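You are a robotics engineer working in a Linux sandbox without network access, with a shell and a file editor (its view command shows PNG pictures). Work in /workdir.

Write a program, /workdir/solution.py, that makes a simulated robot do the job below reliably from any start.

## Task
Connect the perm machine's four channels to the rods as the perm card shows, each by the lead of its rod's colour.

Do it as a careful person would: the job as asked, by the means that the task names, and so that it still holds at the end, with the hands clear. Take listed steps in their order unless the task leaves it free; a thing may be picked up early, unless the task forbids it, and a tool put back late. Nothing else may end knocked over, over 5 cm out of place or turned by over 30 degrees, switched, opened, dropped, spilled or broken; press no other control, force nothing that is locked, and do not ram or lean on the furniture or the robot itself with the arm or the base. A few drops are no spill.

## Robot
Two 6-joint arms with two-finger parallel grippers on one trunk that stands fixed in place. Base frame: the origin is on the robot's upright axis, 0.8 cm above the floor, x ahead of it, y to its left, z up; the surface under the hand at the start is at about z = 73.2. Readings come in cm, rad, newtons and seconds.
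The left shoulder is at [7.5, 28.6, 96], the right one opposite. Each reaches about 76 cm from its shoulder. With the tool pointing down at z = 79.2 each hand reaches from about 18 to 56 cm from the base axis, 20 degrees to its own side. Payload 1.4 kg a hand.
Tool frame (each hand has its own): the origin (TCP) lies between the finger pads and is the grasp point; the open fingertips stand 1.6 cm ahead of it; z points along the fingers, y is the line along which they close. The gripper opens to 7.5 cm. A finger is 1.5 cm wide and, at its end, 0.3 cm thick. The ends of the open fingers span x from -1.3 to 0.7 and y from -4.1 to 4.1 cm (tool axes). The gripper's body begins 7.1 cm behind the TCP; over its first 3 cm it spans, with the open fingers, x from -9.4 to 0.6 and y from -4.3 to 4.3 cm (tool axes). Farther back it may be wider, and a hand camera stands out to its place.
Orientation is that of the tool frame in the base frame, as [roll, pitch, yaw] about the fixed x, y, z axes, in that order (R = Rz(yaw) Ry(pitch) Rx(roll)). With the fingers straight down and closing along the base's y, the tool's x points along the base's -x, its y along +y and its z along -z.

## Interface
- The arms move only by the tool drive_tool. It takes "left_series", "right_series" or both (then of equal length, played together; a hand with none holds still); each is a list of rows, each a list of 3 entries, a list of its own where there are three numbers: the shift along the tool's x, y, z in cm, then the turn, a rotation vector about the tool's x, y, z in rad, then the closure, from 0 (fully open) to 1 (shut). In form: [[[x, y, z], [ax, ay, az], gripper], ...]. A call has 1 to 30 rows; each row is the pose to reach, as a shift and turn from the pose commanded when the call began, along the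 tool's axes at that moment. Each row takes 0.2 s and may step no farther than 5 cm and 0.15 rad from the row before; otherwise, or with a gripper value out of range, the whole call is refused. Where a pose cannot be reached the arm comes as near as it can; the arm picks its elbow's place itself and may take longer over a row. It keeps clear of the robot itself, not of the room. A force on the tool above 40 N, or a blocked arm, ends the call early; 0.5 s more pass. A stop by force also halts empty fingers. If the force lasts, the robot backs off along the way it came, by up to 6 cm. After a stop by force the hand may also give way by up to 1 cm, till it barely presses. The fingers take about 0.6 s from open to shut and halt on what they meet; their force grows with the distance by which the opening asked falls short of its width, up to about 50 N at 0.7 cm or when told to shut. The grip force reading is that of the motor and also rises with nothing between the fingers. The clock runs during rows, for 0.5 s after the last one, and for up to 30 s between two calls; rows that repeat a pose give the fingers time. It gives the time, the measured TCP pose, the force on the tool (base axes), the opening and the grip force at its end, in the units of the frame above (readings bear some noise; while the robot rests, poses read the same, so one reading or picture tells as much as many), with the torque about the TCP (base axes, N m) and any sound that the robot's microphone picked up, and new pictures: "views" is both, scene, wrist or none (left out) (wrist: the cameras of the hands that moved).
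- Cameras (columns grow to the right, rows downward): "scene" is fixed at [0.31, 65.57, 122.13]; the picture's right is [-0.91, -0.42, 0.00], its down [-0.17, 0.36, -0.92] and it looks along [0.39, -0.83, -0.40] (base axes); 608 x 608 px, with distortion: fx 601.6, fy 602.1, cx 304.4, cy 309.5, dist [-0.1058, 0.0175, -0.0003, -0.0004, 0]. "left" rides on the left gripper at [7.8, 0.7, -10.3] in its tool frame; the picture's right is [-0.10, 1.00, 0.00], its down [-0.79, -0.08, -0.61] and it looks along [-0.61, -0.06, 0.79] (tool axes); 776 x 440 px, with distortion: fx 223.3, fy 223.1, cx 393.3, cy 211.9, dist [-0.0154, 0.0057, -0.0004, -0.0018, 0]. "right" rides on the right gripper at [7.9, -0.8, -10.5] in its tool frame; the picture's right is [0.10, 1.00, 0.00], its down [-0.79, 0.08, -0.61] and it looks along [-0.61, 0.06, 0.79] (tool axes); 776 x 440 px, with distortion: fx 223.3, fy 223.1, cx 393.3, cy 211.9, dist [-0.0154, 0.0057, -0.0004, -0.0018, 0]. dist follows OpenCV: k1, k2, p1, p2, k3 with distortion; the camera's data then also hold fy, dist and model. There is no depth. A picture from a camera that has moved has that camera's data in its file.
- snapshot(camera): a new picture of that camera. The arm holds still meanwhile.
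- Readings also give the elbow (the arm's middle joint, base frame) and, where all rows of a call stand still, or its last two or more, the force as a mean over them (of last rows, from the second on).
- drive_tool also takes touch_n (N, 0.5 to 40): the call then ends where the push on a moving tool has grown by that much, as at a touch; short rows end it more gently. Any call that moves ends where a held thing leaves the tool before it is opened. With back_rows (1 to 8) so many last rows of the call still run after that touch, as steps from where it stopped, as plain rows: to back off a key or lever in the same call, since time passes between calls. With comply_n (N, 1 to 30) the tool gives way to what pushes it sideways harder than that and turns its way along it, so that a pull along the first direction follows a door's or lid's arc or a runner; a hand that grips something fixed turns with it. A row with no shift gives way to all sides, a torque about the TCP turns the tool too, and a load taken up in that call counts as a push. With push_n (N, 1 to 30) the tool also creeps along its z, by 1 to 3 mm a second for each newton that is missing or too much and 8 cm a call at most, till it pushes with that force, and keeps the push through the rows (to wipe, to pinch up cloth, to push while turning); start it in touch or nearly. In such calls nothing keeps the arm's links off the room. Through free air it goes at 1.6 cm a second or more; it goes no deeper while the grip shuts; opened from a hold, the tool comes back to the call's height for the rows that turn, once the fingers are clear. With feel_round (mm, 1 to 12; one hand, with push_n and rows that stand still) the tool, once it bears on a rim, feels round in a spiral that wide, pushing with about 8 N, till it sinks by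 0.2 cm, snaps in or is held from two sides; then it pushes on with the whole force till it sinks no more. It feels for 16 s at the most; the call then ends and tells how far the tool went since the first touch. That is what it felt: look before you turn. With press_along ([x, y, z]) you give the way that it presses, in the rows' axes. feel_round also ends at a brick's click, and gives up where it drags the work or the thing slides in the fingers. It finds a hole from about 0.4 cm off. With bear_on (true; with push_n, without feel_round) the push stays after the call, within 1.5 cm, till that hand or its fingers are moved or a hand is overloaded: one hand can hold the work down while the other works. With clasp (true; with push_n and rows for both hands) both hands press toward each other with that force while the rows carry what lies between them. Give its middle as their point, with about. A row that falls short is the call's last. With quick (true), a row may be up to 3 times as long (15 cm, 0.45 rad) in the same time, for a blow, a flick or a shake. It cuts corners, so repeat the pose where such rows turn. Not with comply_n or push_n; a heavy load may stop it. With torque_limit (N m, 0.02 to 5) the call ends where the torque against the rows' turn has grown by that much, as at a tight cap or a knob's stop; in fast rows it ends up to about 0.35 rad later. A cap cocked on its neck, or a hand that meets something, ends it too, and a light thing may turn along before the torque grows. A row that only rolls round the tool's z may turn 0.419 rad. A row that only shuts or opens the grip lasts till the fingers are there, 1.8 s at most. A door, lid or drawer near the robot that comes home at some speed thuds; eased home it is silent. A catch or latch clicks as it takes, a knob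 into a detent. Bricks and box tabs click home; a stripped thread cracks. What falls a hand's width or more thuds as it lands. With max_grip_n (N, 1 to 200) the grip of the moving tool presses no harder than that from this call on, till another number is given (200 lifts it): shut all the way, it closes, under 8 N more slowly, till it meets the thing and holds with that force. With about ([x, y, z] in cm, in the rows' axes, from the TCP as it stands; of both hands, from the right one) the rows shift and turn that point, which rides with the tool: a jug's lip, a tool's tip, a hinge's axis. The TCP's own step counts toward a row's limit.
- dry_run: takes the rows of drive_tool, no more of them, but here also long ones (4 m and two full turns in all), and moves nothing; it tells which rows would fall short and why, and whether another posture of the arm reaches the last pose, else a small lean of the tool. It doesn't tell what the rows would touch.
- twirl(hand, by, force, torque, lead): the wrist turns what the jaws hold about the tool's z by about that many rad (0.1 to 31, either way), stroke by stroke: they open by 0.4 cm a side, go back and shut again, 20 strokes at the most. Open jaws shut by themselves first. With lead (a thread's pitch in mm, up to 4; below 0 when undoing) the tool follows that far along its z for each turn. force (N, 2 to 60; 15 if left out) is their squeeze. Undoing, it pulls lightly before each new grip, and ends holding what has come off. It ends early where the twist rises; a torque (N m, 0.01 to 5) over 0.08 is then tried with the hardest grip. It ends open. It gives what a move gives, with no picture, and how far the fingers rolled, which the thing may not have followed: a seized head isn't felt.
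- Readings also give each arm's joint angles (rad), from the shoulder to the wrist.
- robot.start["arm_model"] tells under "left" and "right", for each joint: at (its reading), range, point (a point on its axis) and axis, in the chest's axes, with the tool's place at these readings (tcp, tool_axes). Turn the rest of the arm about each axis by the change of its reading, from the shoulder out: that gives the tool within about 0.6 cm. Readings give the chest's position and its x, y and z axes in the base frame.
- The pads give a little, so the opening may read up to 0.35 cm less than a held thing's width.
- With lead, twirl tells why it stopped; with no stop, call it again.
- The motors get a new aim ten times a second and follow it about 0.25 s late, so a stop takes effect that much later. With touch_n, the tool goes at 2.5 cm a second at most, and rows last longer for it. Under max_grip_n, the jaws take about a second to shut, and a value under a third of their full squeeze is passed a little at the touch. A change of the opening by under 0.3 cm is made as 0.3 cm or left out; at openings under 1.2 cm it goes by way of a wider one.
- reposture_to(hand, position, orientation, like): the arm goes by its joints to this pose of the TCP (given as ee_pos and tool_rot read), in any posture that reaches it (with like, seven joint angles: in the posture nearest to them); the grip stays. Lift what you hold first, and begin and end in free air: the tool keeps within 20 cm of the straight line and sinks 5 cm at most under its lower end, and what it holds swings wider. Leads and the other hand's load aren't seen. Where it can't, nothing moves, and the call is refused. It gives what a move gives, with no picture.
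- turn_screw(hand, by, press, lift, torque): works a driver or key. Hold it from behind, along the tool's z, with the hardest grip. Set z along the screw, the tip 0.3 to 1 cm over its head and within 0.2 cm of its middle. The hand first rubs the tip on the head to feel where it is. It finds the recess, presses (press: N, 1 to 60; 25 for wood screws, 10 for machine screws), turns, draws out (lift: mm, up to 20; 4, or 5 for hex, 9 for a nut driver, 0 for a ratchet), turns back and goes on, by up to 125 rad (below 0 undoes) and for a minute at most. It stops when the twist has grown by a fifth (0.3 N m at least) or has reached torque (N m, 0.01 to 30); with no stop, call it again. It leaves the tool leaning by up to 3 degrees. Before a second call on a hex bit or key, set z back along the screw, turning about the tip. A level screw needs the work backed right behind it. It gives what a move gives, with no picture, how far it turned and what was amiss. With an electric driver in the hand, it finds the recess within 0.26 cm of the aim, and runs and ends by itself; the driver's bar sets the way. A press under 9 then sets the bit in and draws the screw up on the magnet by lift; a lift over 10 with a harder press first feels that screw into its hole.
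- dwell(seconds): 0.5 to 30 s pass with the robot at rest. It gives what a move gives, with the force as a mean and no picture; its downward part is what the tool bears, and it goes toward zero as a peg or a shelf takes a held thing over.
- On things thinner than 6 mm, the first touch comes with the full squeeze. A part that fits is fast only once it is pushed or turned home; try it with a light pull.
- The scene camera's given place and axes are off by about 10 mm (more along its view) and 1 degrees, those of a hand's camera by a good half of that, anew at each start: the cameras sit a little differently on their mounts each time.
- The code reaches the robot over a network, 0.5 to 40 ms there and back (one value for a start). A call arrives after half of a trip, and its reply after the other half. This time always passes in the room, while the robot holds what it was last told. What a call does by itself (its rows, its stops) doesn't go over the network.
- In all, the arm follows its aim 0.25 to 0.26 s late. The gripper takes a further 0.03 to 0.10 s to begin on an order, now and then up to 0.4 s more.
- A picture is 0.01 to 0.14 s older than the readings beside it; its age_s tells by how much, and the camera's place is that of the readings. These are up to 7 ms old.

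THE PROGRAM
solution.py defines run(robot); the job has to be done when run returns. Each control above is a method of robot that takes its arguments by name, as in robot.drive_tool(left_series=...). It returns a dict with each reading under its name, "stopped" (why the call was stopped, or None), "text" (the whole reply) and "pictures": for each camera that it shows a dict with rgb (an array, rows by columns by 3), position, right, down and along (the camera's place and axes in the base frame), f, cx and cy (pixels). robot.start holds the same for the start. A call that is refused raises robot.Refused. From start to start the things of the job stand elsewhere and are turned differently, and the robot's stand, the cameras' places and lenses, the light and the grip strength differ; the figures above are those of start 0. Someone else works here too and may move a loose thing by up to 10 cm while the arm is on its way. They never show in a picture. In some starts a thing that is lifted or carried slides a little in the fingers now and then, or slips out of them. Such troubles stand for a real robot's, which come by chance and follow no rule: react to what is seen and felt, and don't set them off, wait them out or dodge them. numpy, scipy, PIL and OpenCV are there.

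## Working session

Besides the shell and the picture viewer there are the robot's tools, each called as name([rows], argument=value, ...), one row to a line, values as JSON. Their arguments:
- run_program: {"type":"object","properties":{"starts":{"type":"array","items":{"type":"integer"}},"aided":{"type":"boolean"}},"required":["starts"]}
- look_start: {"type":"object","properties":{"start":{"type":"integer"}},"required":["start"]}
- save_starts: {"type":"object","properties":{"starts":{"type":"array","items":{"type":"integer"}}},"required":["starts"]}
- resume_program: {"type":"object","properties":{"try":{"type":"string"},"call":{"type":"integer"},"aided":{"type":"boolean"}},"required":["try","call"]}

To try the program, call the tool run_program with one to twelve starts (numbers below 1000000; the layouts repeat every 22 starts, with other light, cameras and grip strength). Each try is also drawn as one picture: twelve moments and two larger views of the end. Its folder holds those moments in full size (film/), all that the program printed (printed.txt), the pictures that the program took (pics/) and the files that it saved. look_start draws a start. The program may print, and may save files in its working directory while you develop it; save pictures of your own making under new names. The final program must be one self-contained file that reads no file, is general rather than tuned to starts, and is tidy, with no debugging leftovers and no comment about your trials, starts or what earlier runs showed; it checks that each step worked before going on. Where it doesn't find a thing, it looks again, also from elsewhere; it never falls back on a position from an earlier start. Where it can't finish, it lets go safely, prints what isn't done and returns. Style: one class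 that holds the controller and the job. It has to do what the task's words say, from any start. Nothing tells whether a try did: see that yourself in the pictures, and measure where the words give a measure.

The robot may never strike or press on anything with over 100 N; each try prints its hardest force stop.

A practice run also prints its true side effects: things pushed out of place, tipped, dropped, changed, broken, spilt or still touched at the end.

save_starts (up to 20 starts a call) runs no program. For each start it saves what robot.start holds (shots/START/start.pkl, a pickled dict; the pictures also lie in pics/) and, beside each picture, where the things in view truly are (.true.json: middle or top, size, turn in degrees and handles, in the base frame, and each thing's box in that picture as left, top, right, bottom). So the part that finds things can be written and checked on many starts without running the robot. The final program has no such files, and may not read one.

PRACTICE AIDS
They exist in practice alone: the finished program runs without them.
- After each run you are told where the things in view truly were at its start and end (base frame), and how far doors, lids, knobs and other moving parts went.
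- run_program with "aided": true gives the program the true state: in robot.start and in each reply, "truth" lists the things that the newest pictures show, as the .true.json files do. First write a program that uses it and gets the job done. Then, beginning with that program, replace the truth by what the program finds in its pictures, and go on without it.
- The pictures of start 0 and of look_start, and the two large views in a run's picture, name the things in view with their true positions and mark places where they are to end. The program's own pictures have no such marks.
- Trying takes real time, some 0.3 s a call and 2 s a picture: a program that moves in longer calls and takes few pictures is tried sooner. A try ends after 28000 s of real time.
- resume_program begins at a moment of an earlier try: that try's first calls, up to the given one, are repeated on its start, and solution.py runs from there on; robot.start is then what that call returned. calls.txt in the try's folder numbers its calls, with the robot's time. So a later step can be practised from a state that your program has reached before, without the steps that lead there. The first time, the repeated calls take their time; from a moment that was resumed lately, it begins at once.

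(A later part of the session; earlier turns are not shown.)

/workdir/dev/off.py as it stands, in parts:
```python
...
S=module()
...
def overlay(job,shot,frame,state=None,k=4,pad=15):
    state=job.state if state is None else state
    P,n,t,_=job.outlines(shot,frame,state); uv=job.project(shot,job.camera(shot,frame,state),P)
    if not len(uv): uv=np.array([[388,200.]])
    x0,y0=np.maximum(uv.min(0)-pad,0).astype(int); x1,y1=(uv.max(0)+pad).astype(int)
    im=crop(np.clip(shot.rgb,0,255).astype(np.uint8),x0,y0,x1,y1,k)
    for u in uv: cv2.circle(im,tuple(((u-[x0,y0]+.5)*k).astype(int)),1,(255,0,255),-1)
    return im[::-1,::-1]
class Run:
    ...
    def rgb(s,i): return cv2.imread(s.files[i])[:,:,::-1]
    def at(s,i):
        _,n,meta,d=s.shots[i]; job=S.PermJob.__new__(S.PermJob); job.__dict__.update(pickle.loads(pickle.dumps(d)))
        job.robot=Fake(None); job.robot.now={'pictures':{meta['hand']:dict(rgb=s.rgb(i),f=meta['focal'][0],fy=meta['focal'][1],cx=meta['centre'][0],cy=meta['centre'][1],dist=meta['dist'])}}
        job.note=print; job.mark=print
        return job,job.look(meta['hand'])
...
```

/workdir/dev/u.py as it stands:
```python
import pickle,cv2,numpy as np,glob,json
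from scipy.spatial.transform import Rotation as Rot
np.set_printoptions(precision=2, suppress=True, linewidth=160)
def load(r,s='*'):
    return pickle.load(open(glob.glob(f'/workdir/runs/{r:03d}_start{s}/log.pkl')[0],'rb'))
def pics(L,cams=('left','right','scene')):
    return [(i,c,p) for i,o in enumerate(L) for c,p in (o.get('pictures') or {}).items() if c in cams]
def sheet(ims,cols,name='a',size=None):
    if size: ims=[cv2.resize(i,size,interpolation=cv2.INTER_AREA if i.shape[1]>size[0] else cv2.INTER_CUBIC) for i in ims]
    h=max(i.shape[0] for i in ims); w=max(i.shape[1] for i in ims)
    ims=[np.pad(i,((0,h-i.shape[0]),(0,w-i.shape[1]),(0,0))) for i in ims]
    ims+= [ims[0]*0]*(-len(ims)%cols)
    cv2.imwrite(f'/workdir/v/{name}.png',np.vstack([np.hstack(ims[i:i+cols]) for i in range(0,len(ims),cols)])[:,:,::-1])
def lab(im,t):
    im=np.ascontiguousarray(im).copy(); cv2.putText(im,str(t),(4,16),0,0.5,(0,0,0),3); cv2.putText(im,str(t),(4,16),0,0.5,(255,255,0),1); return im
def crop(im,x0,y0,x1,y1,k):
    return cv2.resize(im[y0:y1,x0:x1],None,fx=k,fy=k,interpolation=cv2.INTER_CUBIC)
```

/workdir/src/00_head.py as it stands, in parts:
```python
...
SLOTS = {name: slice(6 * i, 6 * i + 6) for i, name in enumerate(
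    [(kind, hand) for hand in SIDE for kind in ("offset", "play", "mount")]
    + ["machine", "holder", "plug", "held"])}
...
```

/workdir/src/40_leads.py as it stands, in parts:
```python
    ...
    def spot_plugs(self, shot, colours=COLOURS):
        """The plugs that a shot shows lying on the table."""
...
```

```bash
cd /workdir; grep -E "STEP|TROUBLE|scan|STOP|SOUND|Error" runs/011_start0/notes.txt | cut -c1-220; echo; grep -E "STEP|TROUBLE|scan|STOP|SOUND|Error" runs/011_start2/notes.txt | cut -c1-220
```

```text
[c28 p12 63s] scan 0 r(35.7,-41.0,-81) r(28.3,4.5,99) g(43.7,-31.9,-84) g(37.7,13.7,97) b(36.9,-26.7,-82) b(30.7,19.1,98) y(52.5,-42.9,-70) y(38.6,0.7,108)
[c28 p12 63s] STEP ('green', 'right', 'direct') ('holder', 0) 2.93 [ 43.67 -31.87  73.38] None
[c30 p13 70s] TROUBLE the plug isn't where it was
[c34 p14 80s] scan 0 r(35.6,-40.8,-81) r(28.4,4.6,99) g(43.6,-31.7,-83) g(37.8,13.8,97) b(36.8,-26.5,-82) b(30.8,19.2,98) y(52.4,-42.7,-71) y(38.7,0.9,108)
[c34 p14 80s] STEP ('green', 'right', 'direct') ('machine', 1) 3.15 [37.77 13.84 73.44] None
[c64 p25 135s] SOUND {'heard': 'snap'}
[c73 p28 149s] scan 1 r(35.4,-40.8,-81) g(43.6,-34.0,-90) b(36.7,-26.5,-83) y(52.2,-42.8,-71) r(28.3,4.8,99) b(30.8,19.3,97)
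[c73 p28 149s] STEP ('green', 'right', 'direct') ('holder', 0) 0.86 [ 43.61 -33.96  73.36] None
[c103 p40 205s] SOUND {'heard': 'snap'}
[c110 p42 217s] scan 0 r(35.5,-40.9,-81) r(28.3,4.8,99) b(36.7,-26.5,-84) b(30.7,19.3,97) y(52.3,-42.9,-71) y(37.8,0.2,117)
[c110 p42 217s] STEP ('blue', 'right', 'direct') ('machine', 0) 5.48 [30.75 19.29 73.4 ] None
[c136 p53 265s] SOUND {'heard': 'snap'}
[c143 p55 276s] scan 0 r(35.5,-41.0,-81) r(28.4,4.7,99) b(37.6,-29.4,-77) y(52.3,-42.9,-71) y(37.8,0.2,118)
[c143 p55 276s] STEP ('blue', 'right', 'direct') ('holder', 2) 0.42 [ 37.56 -29.43  73.4 ] None
[c170 p65 327s] SOUND {'heard': 'snap'}
[c193 p73 380s] scan 6 r(35.5,-40.9,-81) r(28.2,4.6,99) y(52.4,-43.1,-73)
[c193 p73 380s] STEP ('red', 'right', 'direct') ('holder', 1) 5.71 [ 35.53 -40.95  73.44] None
[c196 p74 389s] TROUBLE the plug isn't where it was
[c216 p81 438s] scan 6 r(28.2,4.7,99) r(35.5,-40.9,-81) y(52.4,-43.0,-72)
[c216 p81 438s] STEP ('red', 'right', 'direct') ('machine', 3) 6.02 [28.24  4.68 73.46] None
[c242 p92 486s] SOUND {'heard': 'snap'}
[c251 p95 500s] scan 1 r(36.0,-42.6,-73) y(52.3,-42.8,-72)
[c251 p95 500s] STEP ('red', 'right', 'direct') ('holder', 1) 2.90 [ 36.01 -42.6   73.44] None
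[c276 p106 539s] TROUBLE the plug doesn't line up with its socket
[c284 p108 556s] scan 1 r(46.2,-32.5,-7) y(52.4,-42.9,-71)
[c284 p108 556s] STEP ('red', 'right', 'direct') ('holder', 1) -1.60 [ 46.23 -32.46  73.43] None
[c298 p114 580s] TROUBLE the holder doesn't show
[c306 p116 600s] scan 1 r(42.0,-28.8,-8) y(52.3,-42.8,-71)
[c306 p116 600s] STEP ('red', 'right', 'direct') ('holder', 1) -0.49 [ 42.   -28.83  73.43] None
[c320 p121 624s] TROUBLE the holder doesn't show
[c329 p123 646s] scan 1 r(46.2,-32.9,-11) y(52.4,-42.9,-71)
[c329 p123 646s] STEP ('red', 'right', 'direct') ('holder', 1) -0.32 [ 46.25 -32.92  73.44] None
[c341 p128 667s] TROUBLE the holder doesn't show
[c349 p130 687s] scan 1 r(42.4,-28.6,-7) y(52.4,-42.9,-70)
[c349 p130 687s] STEP ('red', 'right', 'direct') ('holder', 1) 0.61 [ 42.38 -28.55  73.44] None
[c363 p135 711s] TROUBLE the holder doesn't show
[c372 p137 732s] scan 1 r(46.0,-32.8,-11) y(52.4,-42.9,-70)
[c372 p137 732s] STEP ('red', 'right', 'direct') ('holder', 1) 0.90 [ 46.04 -32.78  73.44] None
[c443 p168 833s] TROUBLE the plug didn't go home
[c451 p170 849s] scan 1 r(42.4,-28.2,-3) y(52.4,-42.9,-71)
[c451 p170 849s] STEP ('red', 'right', 'direct') ('holder', 1) 1.83 [ 42.39 -28.2   73.45] None
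[c467 p176 876s] TROUBLE the holder doesn't show
[c476 p178 898s] scan 1 r(46.2,-32.9,-12) y(52.4,-42.9,-71)
[c476 p178 898s] STEP ('red', 'right', 40, False) ('holder', 1) 1.18 [ 46.19 -32.88  73.44] (array([ 46.  , -36.23,  73.46]), -20)
[c492 p183 927s] scan 1 r(45.9,-36.1,-23) y(52.4,-42.9,-71)
[c492 p183 927s] STEP ('red', 'right', 0, False) ('holder', 1) 1.78 [ 45.86 -36.1   73.43] (array([ 46.  , -40.23,  73.45]), -20)
[c508 p188 956s] scan 1 r(45.7,-40.4,-39) y(52.4,-42.9,-70)
[c508 p188 956s] STEP ('red', 'right', 'direct') ('holder', 1) 0.45 [ 45.69 -40.43  73.44] None
[c548 p205 1022s] STOP stopped in row 10 (right hand): the arm was blocked; the commanded pose is now the measured one []
[c550 p206 1024s] STOP stopped in row 11 (right hand): the force on the tool passed its limit at 40 N (the readings are from after the stop); the commanded pose is now the measured one []
[c552 p207 1027s] STOP stopped in row 11 (right hand): the arm was blocked; the commanded pose is now the measured one []
[c552 p207 1027s] SOUND {'heard': 'snap'}
[c575 p215 1078s] scan 6 y(52.4,-43.0,-75)
[c575 p215 1078s] STEP ('yellow', 'right', 0, False) ('holder', 3) 7.48 [ 52.42 -43.02  73.44] (array([ 48.  , -44.24,  73.45]), -60)
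[c610 p225 1155s] scan 6 y(48.7,-44.2,-66)
[c610 p225 1155s] STEP ('yellow', 'right', 'direct') ('holder', 3) 5.42 [ 48.71 -44.16  73.45] None
[c625 p230 1183s] TROUBLE the holder doesn't show
[c647 p237 1239s] scan 6 y(52.3,-38.9,-24)
[c647 p237 1239s] STEP ('yellow', 'right', 'direct') ('holder', 3) 3.69 [ 52.33 -38.87  73.43] None
[c669 p246 1272s] TROUBLE the holder doesn't show
[c682 p250 1305s] scan 3 y(46.2,-40.6,-17) y(38.8,-0.7,112)
[c682 p250 1305s] STEP ('yellow', 'right', 'direct') ('holder', 3) 4.56 [ 46.2  -40.57  73.43] None
[c701 p256 1340s] TROUBLE the plug lies badly in the fingers
[c723 p263 1393s] scan 6 y(46.2,-34.4,7)
[c723 p263 1393s] STEP ('yellow', 'right', 'direct') ('machine', 2) 3.17 [ 46.18 -34.41  73.45] None
[c753 p274 1439s] TROUBLE the plug doesn't line up with its socket
[c759 p275 1457s] scan 0 y(44.2,-4.9,97) y(38.8,11.6,42)
[c759 p275 1457s] STEP ('yellow', 'right', 'direct') ('machine', 2) 2.74 [38.76 11.55 73.48] None
[c773 p279 1481s] TROUBLE the plug lies badly in the fingers
[c779 p280 1493s] scan 0 y(44.2,-4.9,92) y(42.2,-0.4,15)
[c779 p280 1493s] STEP ('yellow', 'right', 'direct') ('machine', 2) 2.88 [42.22 -0.39 73.44] None
[c805 p291 1528s] TROUBLE the plug doesn't line up with its socket
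[c811 p292 1544s] scan 0 y(40.1,-7.3,12) y(44.1,-4.9,102)
[c811 p292 1544s] STEP ('yellow', 'right', 'direct') ('holder', 3) 2.05 [40.05 -7.27 73.44] None
[c838 p303 1584s] TROUBLE the plug doesn't line up with its socket
[c844 p304 1597s] scan 0 y(49.6,-34.7,98) y(44.1,-4.9,100)
[c844 p304 1597s] STEP ('yellow', 'right', 0, True) ('holder', 3) 4.93 [ 49.6  -34.74  73.47] (array([ 46.  , -34.23,  73.46]), 60)
[c846 p305 1604s] TROUBLE the plug isn't where it was
[c850 p306 1612s] scan 0 y(49.6,-34.7,97) y(44.1,-5.0,101)
[c850 p306 1612s] STEP ('yellow', 'right', 0, True) ('holder', 3) 6.12 [ 49.63 -34.7   73.46] (array([ 46.  , -34.23,  73.46]), 60)
[c852 p307 1618s] TROUBLE the plug isn't where it was
[c856 p308 1627s] scan 0 y(49.6,-34.7,98) y(44.1,-4.9,101)
[c856 p308 1627s] STEP ('yellow', 'right', 0, True) ('holder', 3) 7.35 [ 49.6  -34.72  73.47] (array([ 46.  , -34.23,  73.46]), 60)
[c858 p309 1634s] TROUBLE the plug isn't where it was
[c862 p310 1642s] scan 0 y(49.6,-34.7,98) y(44.1,-4.9,103)
[c862 p310 1642s] STEP ('yellow', 'right', 0, True) ('holder', 3) 8.55 [ 49.61 -34.7   73.47] (array([ 46.  , -34.23,  73.46]), 60)
[c864 p311 1649s] TROUBLE the plug isn't where it was
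[c868 p312 1657s] scan 0 y(49.6,-34.7,98) y(44.1,-4.9,102)
[c868 p312 1657s] STEP ('yellow', 'right', 0, True) ('holder', 3) 9.75 [ 49.64 -34.74  73.47] (array([ 46.  , -34.23,  73.46]), 60)
[c870 p313 1664s] TROUBLE the plug isn't where it was
[c874 p314 1672s] scan 0 y(49.6,-34.7,99) y(44.2,-4.9,103)
[c874 p314 1672s] STEP ('yellow', 'right', 0, True) ('holder', 3) 10.98 [ 49.62 -34.68  73.48] (array([ 46.  , -34.23,  73.46]), 60)
[c876 p315 1679s] TROUBLE the plug isn't where it was
[c880 p316 1688s] scan 0 y(49.6,-34.7,98) y(44.1,-4.9,102)
[c880 p316 1688s] STEP ('yellow', 'right', 0, True) ('holder', 3) 12.14 [ 49.61 -34.73  73.47] (array([ 46.  , -34.23,  73.46]), 60)
[c882 p317 1694s] TROUBLE the plug isn't where it was
[c886 p318 1703s] scan 0 y(49.6,-34.7,99) y(44.1,-4.9,102)
[c886 p318 1703s] STEP ('yellow', 'right', 0, True) ('holder', 3) 13.39 [ 49.61 -34.7   73.48] (array([ 46.  , -34.23,  73.46]), 60)
[c888 p319 1709s] TROUBLE the plug isn't where it was
[c892 p320 1718s] scan 0 y(49.7,-34.7,97) y(44.1,-4.9,98)
[c892 p320 1718s] STEP ('yellow', 'right', 0, True) ('holder', 3) 14.51 [ 49.65 -34.73  73.47] (array([ 46.  , -34.23,  73.46]), 60)
[c894 p321 1724s] TROUBLE the plug has turned
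[c898 p322 1733s] scan 0 y(49.6,-34.7,97) y(44.1,-4.9,101)
[c898 p322 1733s] STEP ('yellow', 'right', 0, True) ('holder', 3) 15.73 [ 49.63 -34.71  73.47] (array([ 46.  , -34.23,  73.46]), 60)
[c900 p323 1739s] TROUBLE the plug isn't where it was
[c904 p324 1748s] scan 0 y(49.6,-34.7,97) y(44.1,-4.9,103)
[c904 p324 1748s] STEP ('yellow', 'right', 0, True) ('holder', 3) 16.89 [ 49.64 -34.75  73.47] (array([ 46.  , -34.23,  73.46]), 60)
[c906 p325 1754s] TROUBLE the plug isn't where it was
[c910 p326 1763s] scan 0 y(49.7,-34.7,95) y(44.1,-4.9,101)
[c910 p326 1763s] STEP ('yellow', 'right', 0, True) ('holder', 3) 18.07 [ 49.65 -34.74  73.48] (array([ 46.  , -34.22,  73.46]), 60)
[c912 p327 1769s] TROUBLE the plug isn't where it was
[c916 p328 1778s] scan 0 y(49.7,-34.7,97) y(44.1,-4.9,101)
[c916 p328 1778s] STEP ('yellow', 'right', 0, True) ('holder', 3) 19.32 [ 49.66 -34.74  73.46] (array([ 46.  , -34.22,  73.46]), 60)
[c918 p329 1784s] TROUBLE the plug has turned
[c922 p330 1793s] scan 0 y(49.6,-34.8,98) y(44.1,-4.9,102)
[c922 p330 1793s] STEP ('yellow', 'right', 0, True) ('holder', 3) 20.52 [ 49.63 -34.76  73.47] (array([ 46.  , -34.22,  73.46]), 60)
[c924 p331 1799s] TROUBLE the plug has turned
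[c928 p332 1808s] scan 0 y(49.7,-34.7,98) y(44.2,-4.9,99)
[c928 p332 1808s] STEP ('yellow', 'right', 0, True) ('holder', 3) 21.72 [ 49.66 -34.73  73.47] (array([ 46.  , -34.22,  73.46]), 60)
[c930 p333 1814s] TROUBLE the plug isn't where it was

[c30 p13 69s] scan 0 r(36.2,-38.1,-95) r(39.8,8.1,86) g(47.7,-31.0,-89) g(46.9,15.0,98) b(40.5,-20.1,-105) b(52.6,24.2,75) y(46.3,-22.4,-110) y(45.0,21.8,65)
[c30 p13 69s] STEP ('green', 'right', 'direct') ('holder', 0) 2.92 [ 47.71 -30.99  73.41] None
[c32 p14 75s] TROUBLE the plug isn't where it was
[c36 p15 84s] scan 0 r(35.9,-37.9,-95) r(39.9,8.1,85) g(47.5,-30.9,-91) g(47.0,15.0,98) b(40.3,-20.0,-105) b(52.8,24.3,72) y(46.1,-22.3,-108) y(45.3,21.9,64)
[c36 p15 84s] STEP ('green', 'right', 'direct') ('machine', 1) 3.03 [47.02 15.   73.5 ] None
[c63 p25 136s] SOUND {'heard': 'snap'}
[c70 p27 147s] scan 0 r(35.9,-37.9,-96) r(40.0,8.1,85) g(47.7,-32.4,-86) b(40.4,-20.0,-106) b(53.0,24.2,74) y(46.0,-23.3,-81) y(45.4,22.0,64)
[c70 p27 147s] STEP ('green', 'right', 'direct') ('holder', 0) 0.18 [ 47.73 -32.44  73.71] None
[c111 p45 214s] SOUND {'heard': 'snap'}
[c118 p47 226s] scan 0 r(35.9,-37.3,-88) r(39.8,8.0,64) b(40.3,-20.0,-106) b(53.1,24.2,74) y(46.0,-23.3,-83) y(45.4,22.0,65)
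[c118 p47 226s] STEP ('yellow', 'right', 'direct') ('holder', 3) 3.50 [ 46.04 -23.31  73.73] None
[c120 p48 232s] TROUBLE the plug isn't where it was
[c124 p49 242s] scan 0 r(35.8,-37.3,-88) r(39.8,8.0,64) b(40.3,-20.0,-106) b(53.0,24.3,71) y(46.0,-23.3,-82) y(45.4,22.0,65)
[c124 p49 242s] STEP ('yellow', 'right', 'direct') ('machine', 2) 3.76 [45.43 22.02 73.77] None
[c153 p60 286s] TROUBLE the plug doesn't line up with its socket
[c159 p61 300s] scan 0 r(35.8,-37.3,-88) r(39.8,7.9,64) b(40.3,-20.1,-106) b(53.0,24.2,73) y(47.7,-25.4,-51) y(51.3,-3.3,-10)
[c159 p61 300s] STEP ('yellow', 'right', 'direct') ('machine', 2) 2.86 [51.34 -3.26 73.82] None
[c183 p71 339s] SOUND {'heard': 'snap'}
[c190 p73 350s] scan 0 r(35.8,-37.3,-88) r(39.8,7.9,64) b(40.3,-20.0,-106) b(53.1,24.2,74) y(47.7,-25.5,-48)
[c190 p73 350s] STEP ('yellow', 'right', 'direct') ('holder', 3) 0.11 [ 47.72 -25.45  73.85] None
[c218 p85 398s] SOUND {'heard': 'snap'}
[c225 p87 411s] scan 0 r(35.8,-37.3,-88) r(39.8,7.9,64) b(40.3,-20.1,-106) b(53.0,24.2,73)
[c225 p87 411s] STEP ('red', 'right', 'direct') ('holder', 1) 5.71 [ 35.82 -37.29  73.89] None
[c227 p88 418s] TROUBLE the plug isn't where it was
[c231 p89 427s] scan 0 r(35.9,-37.3,-88) r(39.8,7.9,64) b(40.3,-20.1,-106) b(53.0,24.2,71)
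[c231 p89 427s] STEP ('red', 'right', 'direct') ('machine', 3) 5.92 [39.79  7.92 73.88] None
[c233 p90 433s] TROUBLE the plug isn't where it was
[c237 p91 441s] scan 0 r(35.9,-37.3,-88) r(39.8,7.9,65) b(40.3,-20.1,-106) b(52.9,24.1,71)
[c237 p91 441s] STEP ('blue', 'left', 'direct') ('machine', 0) 5.92 [52.91 24.12 73.88] None
[c265 p101 494s] SOUND {'heard': 'snap'}
[c272 p103 506s] scan 0 r(36.0,-37.7,-88) r(39.6,7.8,65) b(40.2,-25.9,-89)
[c272 p103 506s] STEP ('blue', 'right', 0, True) ('holder', 2) 4.12 [ 40.2  -25.95  73.88] (array([ 50.  , -26.11,  73.88]), -60)
[c288 p107 546s] scan 0 r(35.9,-37.3,-87) r(39.6,7.7,65) b(49.5,-25.4,-40)
[c288 p107 546s] STEP ('blue', 'right', 'direct') ('holder', 2) -1.29 [ 49.46 -25.38  73.89] None
[c302 p112 570s] TROUBLE the holder doesn't show
[c308 p113 584s] scan 0 r(35.9,-37.3,-88) r(39.6,7.8,64) b(52.3,-22.0,-10)
[c308 p113 584s] STEP ('blue', 'right', 'direct') ('holder', 2) -0.71 [ 52.27 -22.03  73.91] None
[c319 p118 602s] TROUBLE the holder doesn't show
[c327 p120 619s] scan 1 r(35.9,-37.3,-88) r(39.6,7.9,65) b(50.6,-18.2,1)
[c327 p120 619s] STEP ('blue', 'right', 'direct') ('holder', 2) -0.00 [ 50.57 -18.2   73.89] None
[c353 p131 655s] TROUBLE the holder doesn't show
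[c359 p132 669s] scan 0 r(35.9,-37.3,-88) r(39.6,7.8,65) b(52.3,-21.9,-6)
[c359 p132 669s] STEP ('blue', 'right', 40, False) ('holder', 2) 0.83 [ 52.3  -21.95  73.93] (array([ 50.1 , -18.01,  73.93]), 0)
[c379 p137 707s] scan 1 r(35.9,-37.3,-88) r(39.6,7.9,65) b(50.4,-17.9,-5)
[c379 p137 707s] STEP ('blue', 'right', 'direct') ('holder', 2) 1.49 [ 50.4  -17.85  73.9 ] None
[c393 p143 728s] TROUBLE the holder doesn't show
[c399 p144 743s] scan 0 r(35.9,-37.3,-88) r(39.7,7.9,64) b(52.0,-21.6,-16)
[c399 p144 743s] STEP ('blue', 'right', 40, False) ('holder', 2) 2.13 [ 51.99 -21.64  73.94] (array([ 50.12, -24.01,  73.95]), -20)
[c413 p148 770s] scan 0 r(35.9,-37.3,-88) r(39.7,7.9,65) b(50.4,-23.7,-28)
[c413 p148 770s] STEP ('blue', 'right', 'direct') ('holder', 2) 0.79 [ 50.38 -23.71  73.92] None
[c440 p160 815s] SOUND {'heard': 'snap'}
[c447 p162 826s] scan 0 r(35.9,-37.3,-88) r(39.7,7.9,65)
[c447 p162 826s] STEP ('red', 'right', 'direct') ('holder', 1) 6.91 [ 35.85 -37.29  73.96] None
[c449 p163 833s] TROUBLE the plug isn't where it was
[c453 p164 842s] scan 0 r(35.9,-37.3,-88) r(39.7,7.9,65)
[c453 p164 842s] STEP ('red', 'right', 'direct') ('machine', 3) 7.12 [39.66  7.88 73.95] None
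[c455 p165 848s] TROUBLE the plug isn't where it was
[c459 p166 856s] scan 0 r(35.9,-37.3,-88) r(39.6,7.8,65)
[c459 p166 856s] STEP ('red', 'right', 'direct') ('holder', 1) 8.10 [ 35.87 -37.33  73.94] None
[c461 p167 863s] TROUBLE the plug isn't where it was
[c465 p168 872s] scan 0 r(35.9,-37.3,-88) r(39.6,7.9,65)
[c465 p168 872s] STEP ('red', 'right', 0, False) ('holder', 1) 8.15 [ 35.86 -37.28  73.95] (array([ 40.19, -37.99,  73.94]), -80)
[c479 p172 900s] scan 0 r(40.3,-38.3,-80) r(39.5,7.5,83)
[c479 p172 900s] STEP ('red', 'right', 0, True) ('holder', 1) 8.18 [ 40.31 -38.33  73.95] (array([ 44.12, -38.  ,  73.95]), -80)
[c499 p176 940s] scan 0 r(44.3,-38.2,-78) r(39.4,7.2,86)
[c499 p176 940s] STEP ('red', 'right', 'direct') ('holder', 1) 5.30 [ 44.3  -38.18  73.95] None
[c501 p177 947s] TROUBLE the plug isn't where it was
[c505 p178 956s] scan 0 r(44.3,-38.2,-78) r(39.4,7.3,85)
[c505 p178 956s] STEP ('red', 'right', 'direct') ('holder', 1) 6.50 [ 44.27 -38.19  73.95] None
[c507 p179 962s] TROUBLE the plug isn't where it was
[c511 p180 971s] scan 0 r(44.3,-38.2,-78) r(39.4,7.3,85)
[c511 p180 971s] STEP ('red', 'right', 0, False) ('holder', 1) 7.69 [ 44.26 -38.2   73.95] (array([ 42.1 , -42.01,  73.95]), -80)
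[c525 p184 998s] scan 0 r(42.3,-42.1,-81) r(39.4,3.9,92)
[c525 p184 998s] STEP ('red', 'right', 'direct') ('holder', 1) 8.13 [ 42.27 -42.09  73.97] None
[c527 p185 1004s] TROUBLE the plug isn't where it was
[c531 p186 1013s] scan 0 r(42.2,-42.0,-81) r(39.4,4.0,92)
[c531 p186 1013s] STEP ('red', 'left', 0, True) ('machine', 3) 8.29 [39.43  3.99 73.97] (array([36.08,  4.  , 73.96]), 100)
[c546 p190 1047s] scan 0 r(42.1,-41.5,-85) r(35.9,4.5,100)
[c546 p190 1047s] STEP ('red', 'right', 'direct') ('machine', 3) 5.92 [35.87  4.47 74.  ] None
[c550 p191 1060s] TROUBLE the plug isn't where it was
[c554 p192 1070s] scan 0 r(42.1,-41.3,-84) r(35.8,4.3,100)
[c554 p192 1070s] STEP ('red', 'right', 'direct') ('machine', 3) 7.11 [35.79  4.34 73.99] None
[c556 p193 1077s] TROUBLE the plug isn't where it was
[c560 p194 1087s] scan 0 r(42.1,-41.3,-84) r(35.8,4.3,100)
[c560 p194 1087s] STEP ('red', 'right', 20, False) ('holder', 1) 8.29 [ 42.12 -41.29  73.96] (array([ 38.06, -42.  ,  73.96]), -80)
[c574 p198 1115s] scan 0 r(38.2,-41.9,-80) r(35.9,4.0,99)
[c574 p198 1115s] STEP ('red', 'right', 'direct') ('holder', 1) 6.91 [ 38.19 -41.87  73.97] None
[c576 p199 1121s] TROUBLE the plug isn't where it was
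[c580 p200 1130s] scan 0 r(38.2,-41.9,-80) r(35.9,4.1,99)
[c580 p200 1130s] STEP ('red', 'right', 'direct') ('holder', 1) 8.11 [ 38.19 -41.91  73.97] None
[c582 p201 1136s] TROUBLE the plug isn't where it was
[c586 p202 1144s] scan 0 r(38.2,-41.8,-80) r(35.9,4.1,99)
[c586 p202 1144s] STEP ('red', 'right', 0, False) ('holder', 1) 8.17 [ 38.19 -41.83  73.96] (array([ 42.05, -41.99,  73.96]), -80)
[c600 p206 1172s] scan 0 r(42.1,-42.3,-80) r(35.9,3.4,93)
[c600 p206 1172s] STEP ('red', 'right', 'direct') ('machine', 3) 8.31 [35.87  3.37 73.99] None
[c602 p207 1178s] TROUBLE the plug isn't where it was
[c606 p208 1188s] scan 0 r(42.0,-42.3,-81) r(35.9,3.4,93)
[c606 p208 1188s] STEP ('red', 'right', 0, False) ('machine', 3) 8.35 [35.86  3.38 73.98] (array([40.05,  4.01, 73.96]), 100)
[c623 p212 1222s] scan 0 r(41.9,-41.7,-82) r(39.6,4.0,100)
[c623 p212 1222s] STEP ('red', 'left', 20, True) ('machine', 3) 8.39 [39.65  3.97 73.96] (array([36.05,  4.01, 73.95]), 100)
[c638 p216 1255s] scan 0 r(41.9,-41.5,-86) r(36.0,4.4,100)
[c638 p216 1255s] STEP ('red', 'right', 40, False) ('holder', 1) 8.39 [ 41.93 -41.46  73.96] (array([ 38.04, -41.99,  73.95]), -80)
[c656 p220 1295s] scan 0 r(37.8,-41.9,-81) r(36.1,4.1,99)
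[c656 p220 1295s] STEP ('red', 'right', 20, False) ('machine', 3) 8.46 [36.05  4.06 73.98] (array([38.04,  8.01, 73.95]), 100)
[c658 p221 1302s] TROUBLE the plug isn't where it was
[c662 p222 1312s] scan 0 r(37.8,-42.0,-81) r(36.0,4.0,99)
[c662 p222 1312s] STEP ('red', 'left', 40, True) ('machine', 3) 8.49 [36.04  4.04 73.97] (array([38.03,  8.01, 73.95]), 100)
```

View /workdir/runs/011_start0/film.png

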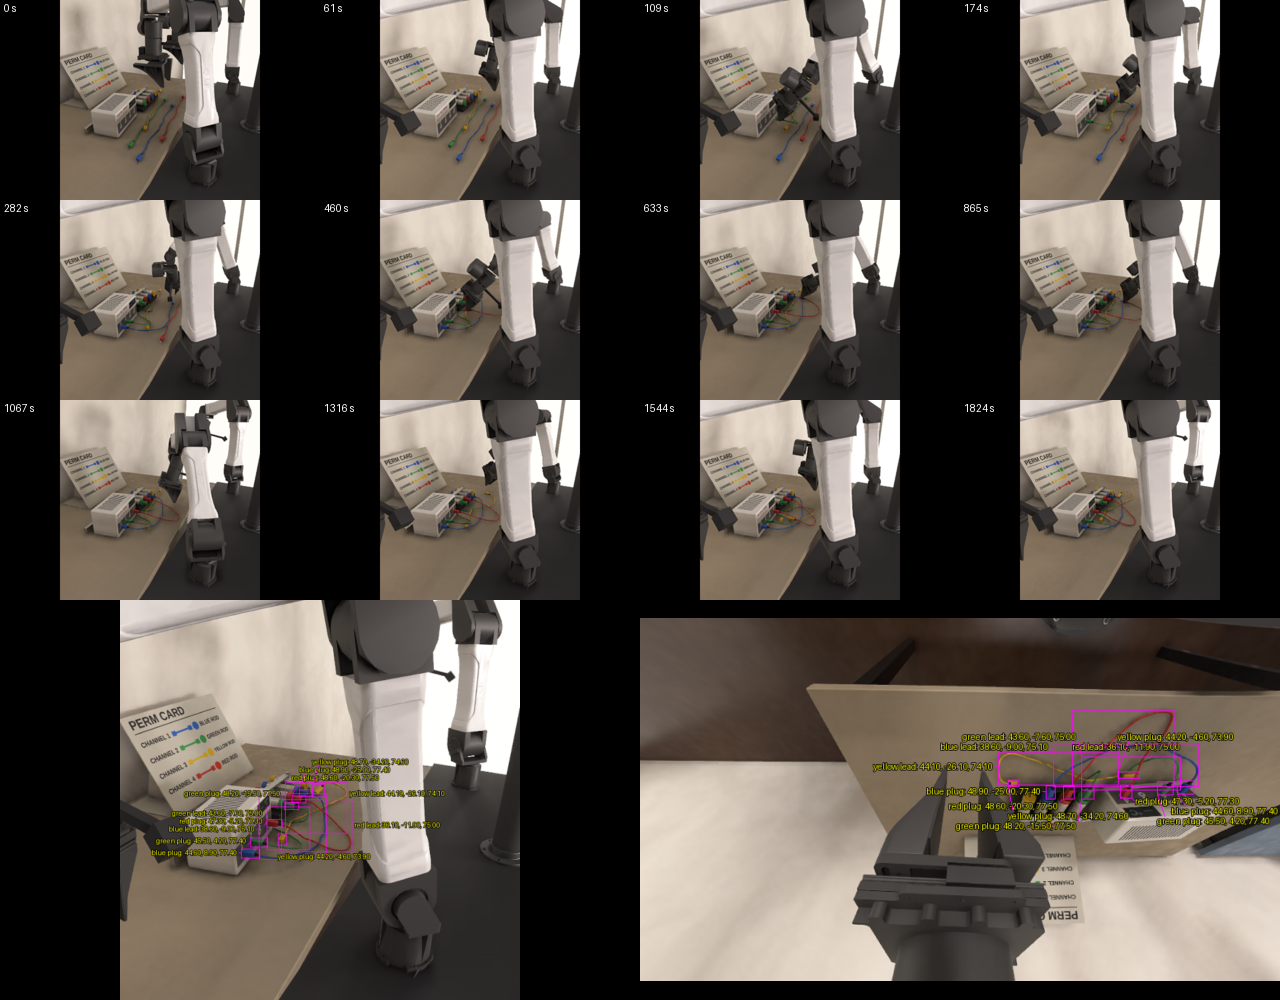

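```bash
cd /workdir/dev; cat > t15.py <<'E'
from off import *
ims=[]
for st,idx in ((0,[13,15,29,74,96,305,321]),(2,[14,16,48,88,90,163,191,221])):
    R=Run(11,st)
    for i in idx: ims.append(lab(crop(np.ascontiguousarray(R.rgb(i)[::-1,::-1]),300,190,480,370,1.7),f'{st}:{i}'))
sheet(ims,5)
E
python t15.py
```

```text
(no output)
```

View /workdir/v/a.png

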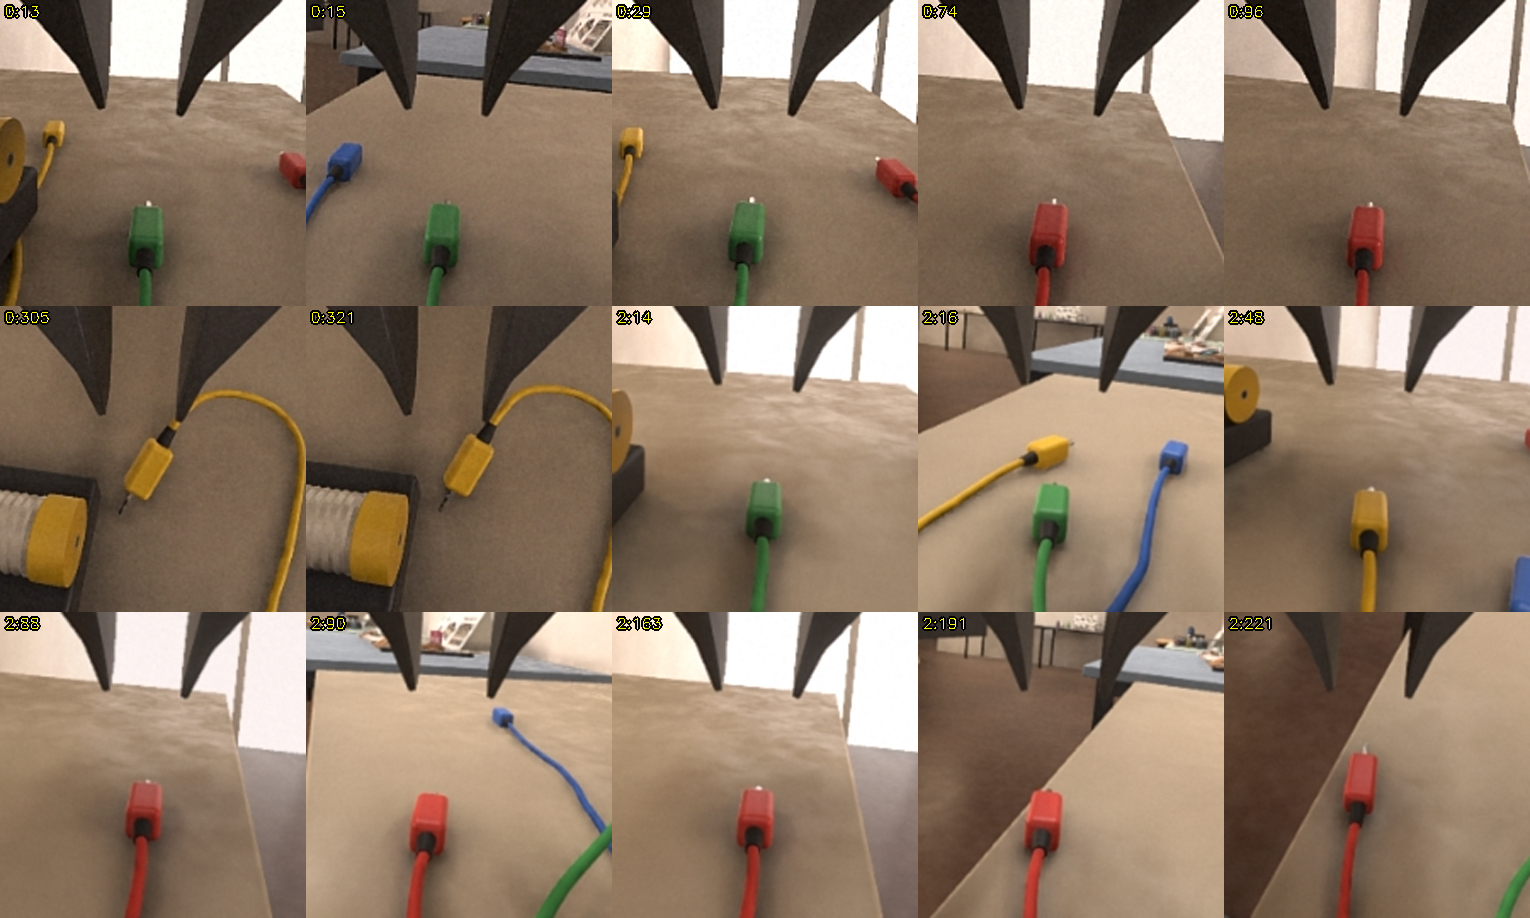

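```bash
cd /workdir/dev; cat > t15.py <<'E'
from off import *
ims=[]
for st,idx in ((0,[(13,'green'),(74,'red'),(305,'yellow')]),(2,[(14,'green'),(48,'yellow'),(88,'red'),(90,'red'),(163,'red'),(191,'red'),(221,'red')])):
    R=Run(11,st)
    for i,c in idx:
        job,shot=R.at(i)
        f=job.fit; res=[]
        def fit(*a,**k):
            r=f(*a,**k); res.append(r); print('   fit',r.count,round(r.match,2),round(r.surprise,1),getattr(r,'state',job.state)[S.SLOTS['plug']]); return r
        job.fit=fit
        print(st,i,c); p=job.spot_plugs(shot,[c]); print('  ',len(p))
        if res: ims.append(lab(overlay(job,shot,'plug',res[-1].state,k=4),f'{st}:{i}'))
        m=np.uint8(shot.masks[c][::-1,::-1]*255); ims.append(crop(np.dstack([m]*3),340,270,440,370,3))
sheet(ims,6)
E
python t15.py
```

```text
0 13 green
   fit 39 0.87 0.8 [ 43.5  -32.33   0.73  -1.43  -0.     0.07]
   1
0 74 red
   0
0 305 yellow
   fit 46 1.0 0.5 [ 48.79 -34.17   0.74   1.26   0.     0.05]
   0
2 14 green
   0
2 48 yellow
   0
2 88 red
   0
2 90 red
   fit 40 1.0 0.6 [39.39  8.12  0.72  1.13 -0.01 -0.02]
   1
2 163 red
   0
2 191 red
   0
2 221 red
   0
```

View /workdir/v/a.png

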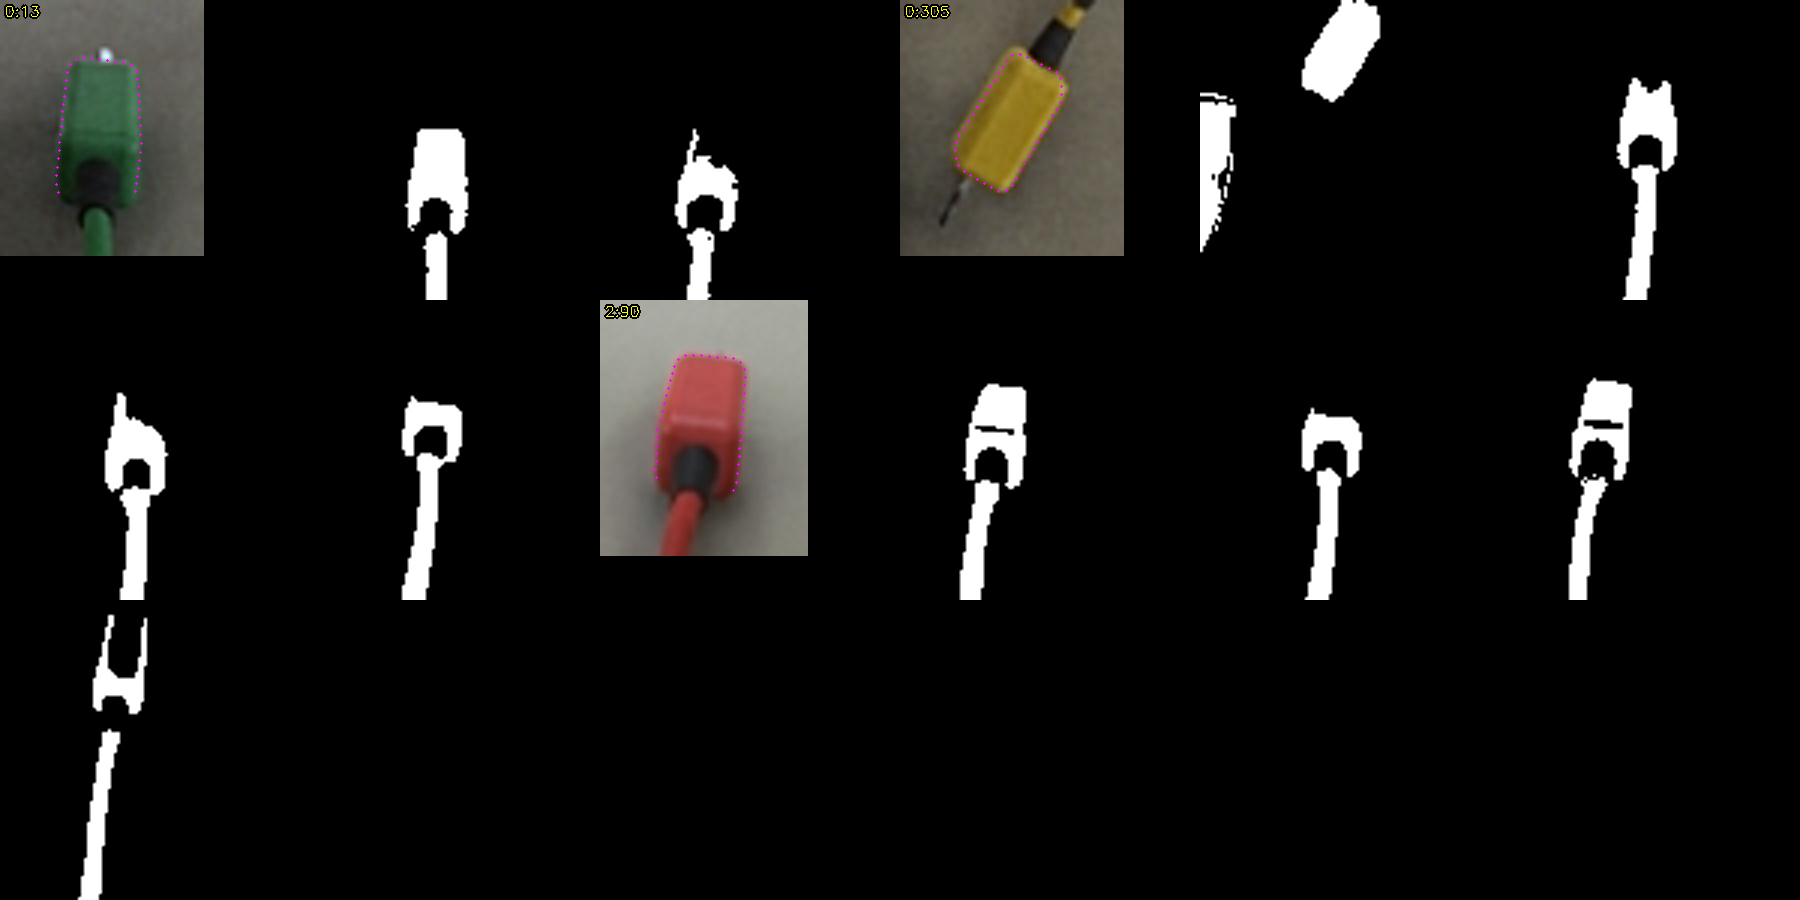

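```bash
cd /workdir/dev; grep -E "^\[c(2[5-9][0-9]) " ../runs/011_start0/notes.txt | cut -c1-150; cat > t15.py <<'E'
from off import *
ims=[]
for st,idx in ((0,[13,33,35,99,100,102,104,106,113,114,230]),(2,[53,55,57,59,60,111,112,118])):
    R=Run(11,st)
    for i in idx: ims.append(lab(crop(np.ascontiguousarray(R.rgb(i)[::-1,::-1]),270,150,510,370,1.25),f'{st}:{i}'))
sheet(ims,5)
E
python t15.py
```

```text
[c251 p95 500s] scan 1 r(36.0,-42.6,-73) y(52.3,-42.8,-72)
[c251 p95 500s] STEP ('red', 'right', 'direct') ('holder', 1) 2.90 [ 36.01 -42.6   73.44] None
[c253 p96 506s] finger place 0.00 0
[c255 p97 509s] plug [ 35.84 -42.71   0.84  -1.27  -0.     0.01]
[c256 p97 511s] settle [-0.09  0.02 -0.03]
[c257 p97 513s] width 1.33 49.90
[c259 p98 515s] held 36 0.83 0.48 [ 0.12 -0.01 -1.71 -0.    0.75  0.  ] 1.30
[c261 p99 522s] held 36 0.56 0.96 [ 0.09  0.   -1.74 -0.01  0.75  0.  ] 1.30
[c261 p99 522s] held again 36 0.69 0.56 [ 0.03  0.01 -1.69 -0.    0.74  0.  ]
[c261 p99 522s] line up [-3.55  0.05  2.68]
[c263 p100 524s] held 37 0.54 0.49 [ 0.07  0.02 -1.67 -0.    0.76  0.  ] 1.30
[c263 p100 524s] held again 37 0.76 0.29 [ 0.08  0.01 -1.56 -0.01  0.71  0.  ]
[c263 p100 524s] line up [-1.97 -0.06  0.07]
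[c265 p101 526s] held 37 0.65 0.13 [ 0.08  0.02 -1.55 -0.    0.7   0.  ] 1.30
[c265 p101 526s] line up [-0.38  0.06  0.18]
[c267 p102 528s] held 38 0.68 1.28 [ 0.08  0.02 -1.47  0.    0.67  0.  ] 1.30
[c267 p102 528s] line up [-2.04 -0.26 -0.15]
[c269 p103 530s] held 38 0.76 0.17 [ 0.08  0.02 -1.44  0.    0.66  0.  ] 1.30
[c269 p103 530s] line up [-0.44  0.23  0.21]
[c271 p104 532s] held 39 0.77 1.71 [ 0.12  0.02 -1.4   0.    0.62  0.  ] 1.30
[c271 p104 532s] line up [-1.83 -0.02  0.05]
[c273 p105 534s] held 39 0.69 0.11 [ 0.12  0.02 -1.42  0.01  0.61  0.  ] 1.30
[c273 p105 534s] line up [-0.13  0.11  0.6 ]
[c275 p106 537s] held 39 0.72 0.13 [ 0.11  0.03 -1.42  0.01  0.6   0.  ] 1.30
[c275 p106 537s] line up [-1.89 -0.32 -0.25]
[c276 p106 539s] TROUBLE the plug doesn't line up with its socket
[c280 p106 549s] MARK step
[c284 p108 556s] scan 1 r(46.2,-32.5,-7) y(52.4,-42.9,-71)
[c284 p108 556s] STEP ('red', 'right', 'direct') ('holder', 1) -1.60 [ 46.23 -32.46  73.43] None
[c286 p109 562s] finger place 0.00 0
[c288 p110 564s] plug [ 46.21 -32.48   0.64  -0.12  -0.01   0.  ]
[c289 p110 567s] settle [-0.08 -0.06  0.  ]
[c290 p110 569s] width 1.30 49.80
[c292 p111 571s] held 36 0.81 0.34 [ 0.13  0.02 -1.8  -0.    0.78  0.  ] 1.30
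[c294 p112 576s] held 36 0.69 0.26 [ 0.12  0.02 -1.84 -0.    0.77  0.  ] 1.30
[c294 p112 576s] line up [-3.42  0.21  2.55]
[c296 p113 578s] held 36 0.58 0.13 [ 0.13  0.02 -1.82 -0.    0.78  0.  ] 1.30
[c296 p113 578s] held again 39 0.97 3.66 [-0.    0.03 -2.03 -0.    0.98 -0.  ]
[c296 p113 578s] line up [-1.82 -0.02 -0.85]
[c298 p114 580s] held 39 0.87 0.10 [ 0.    0.03 -2.05  0.    0.98  0.  ] 1.30
[c298 p114 580s] TROUBLE the holder doesn't show
```

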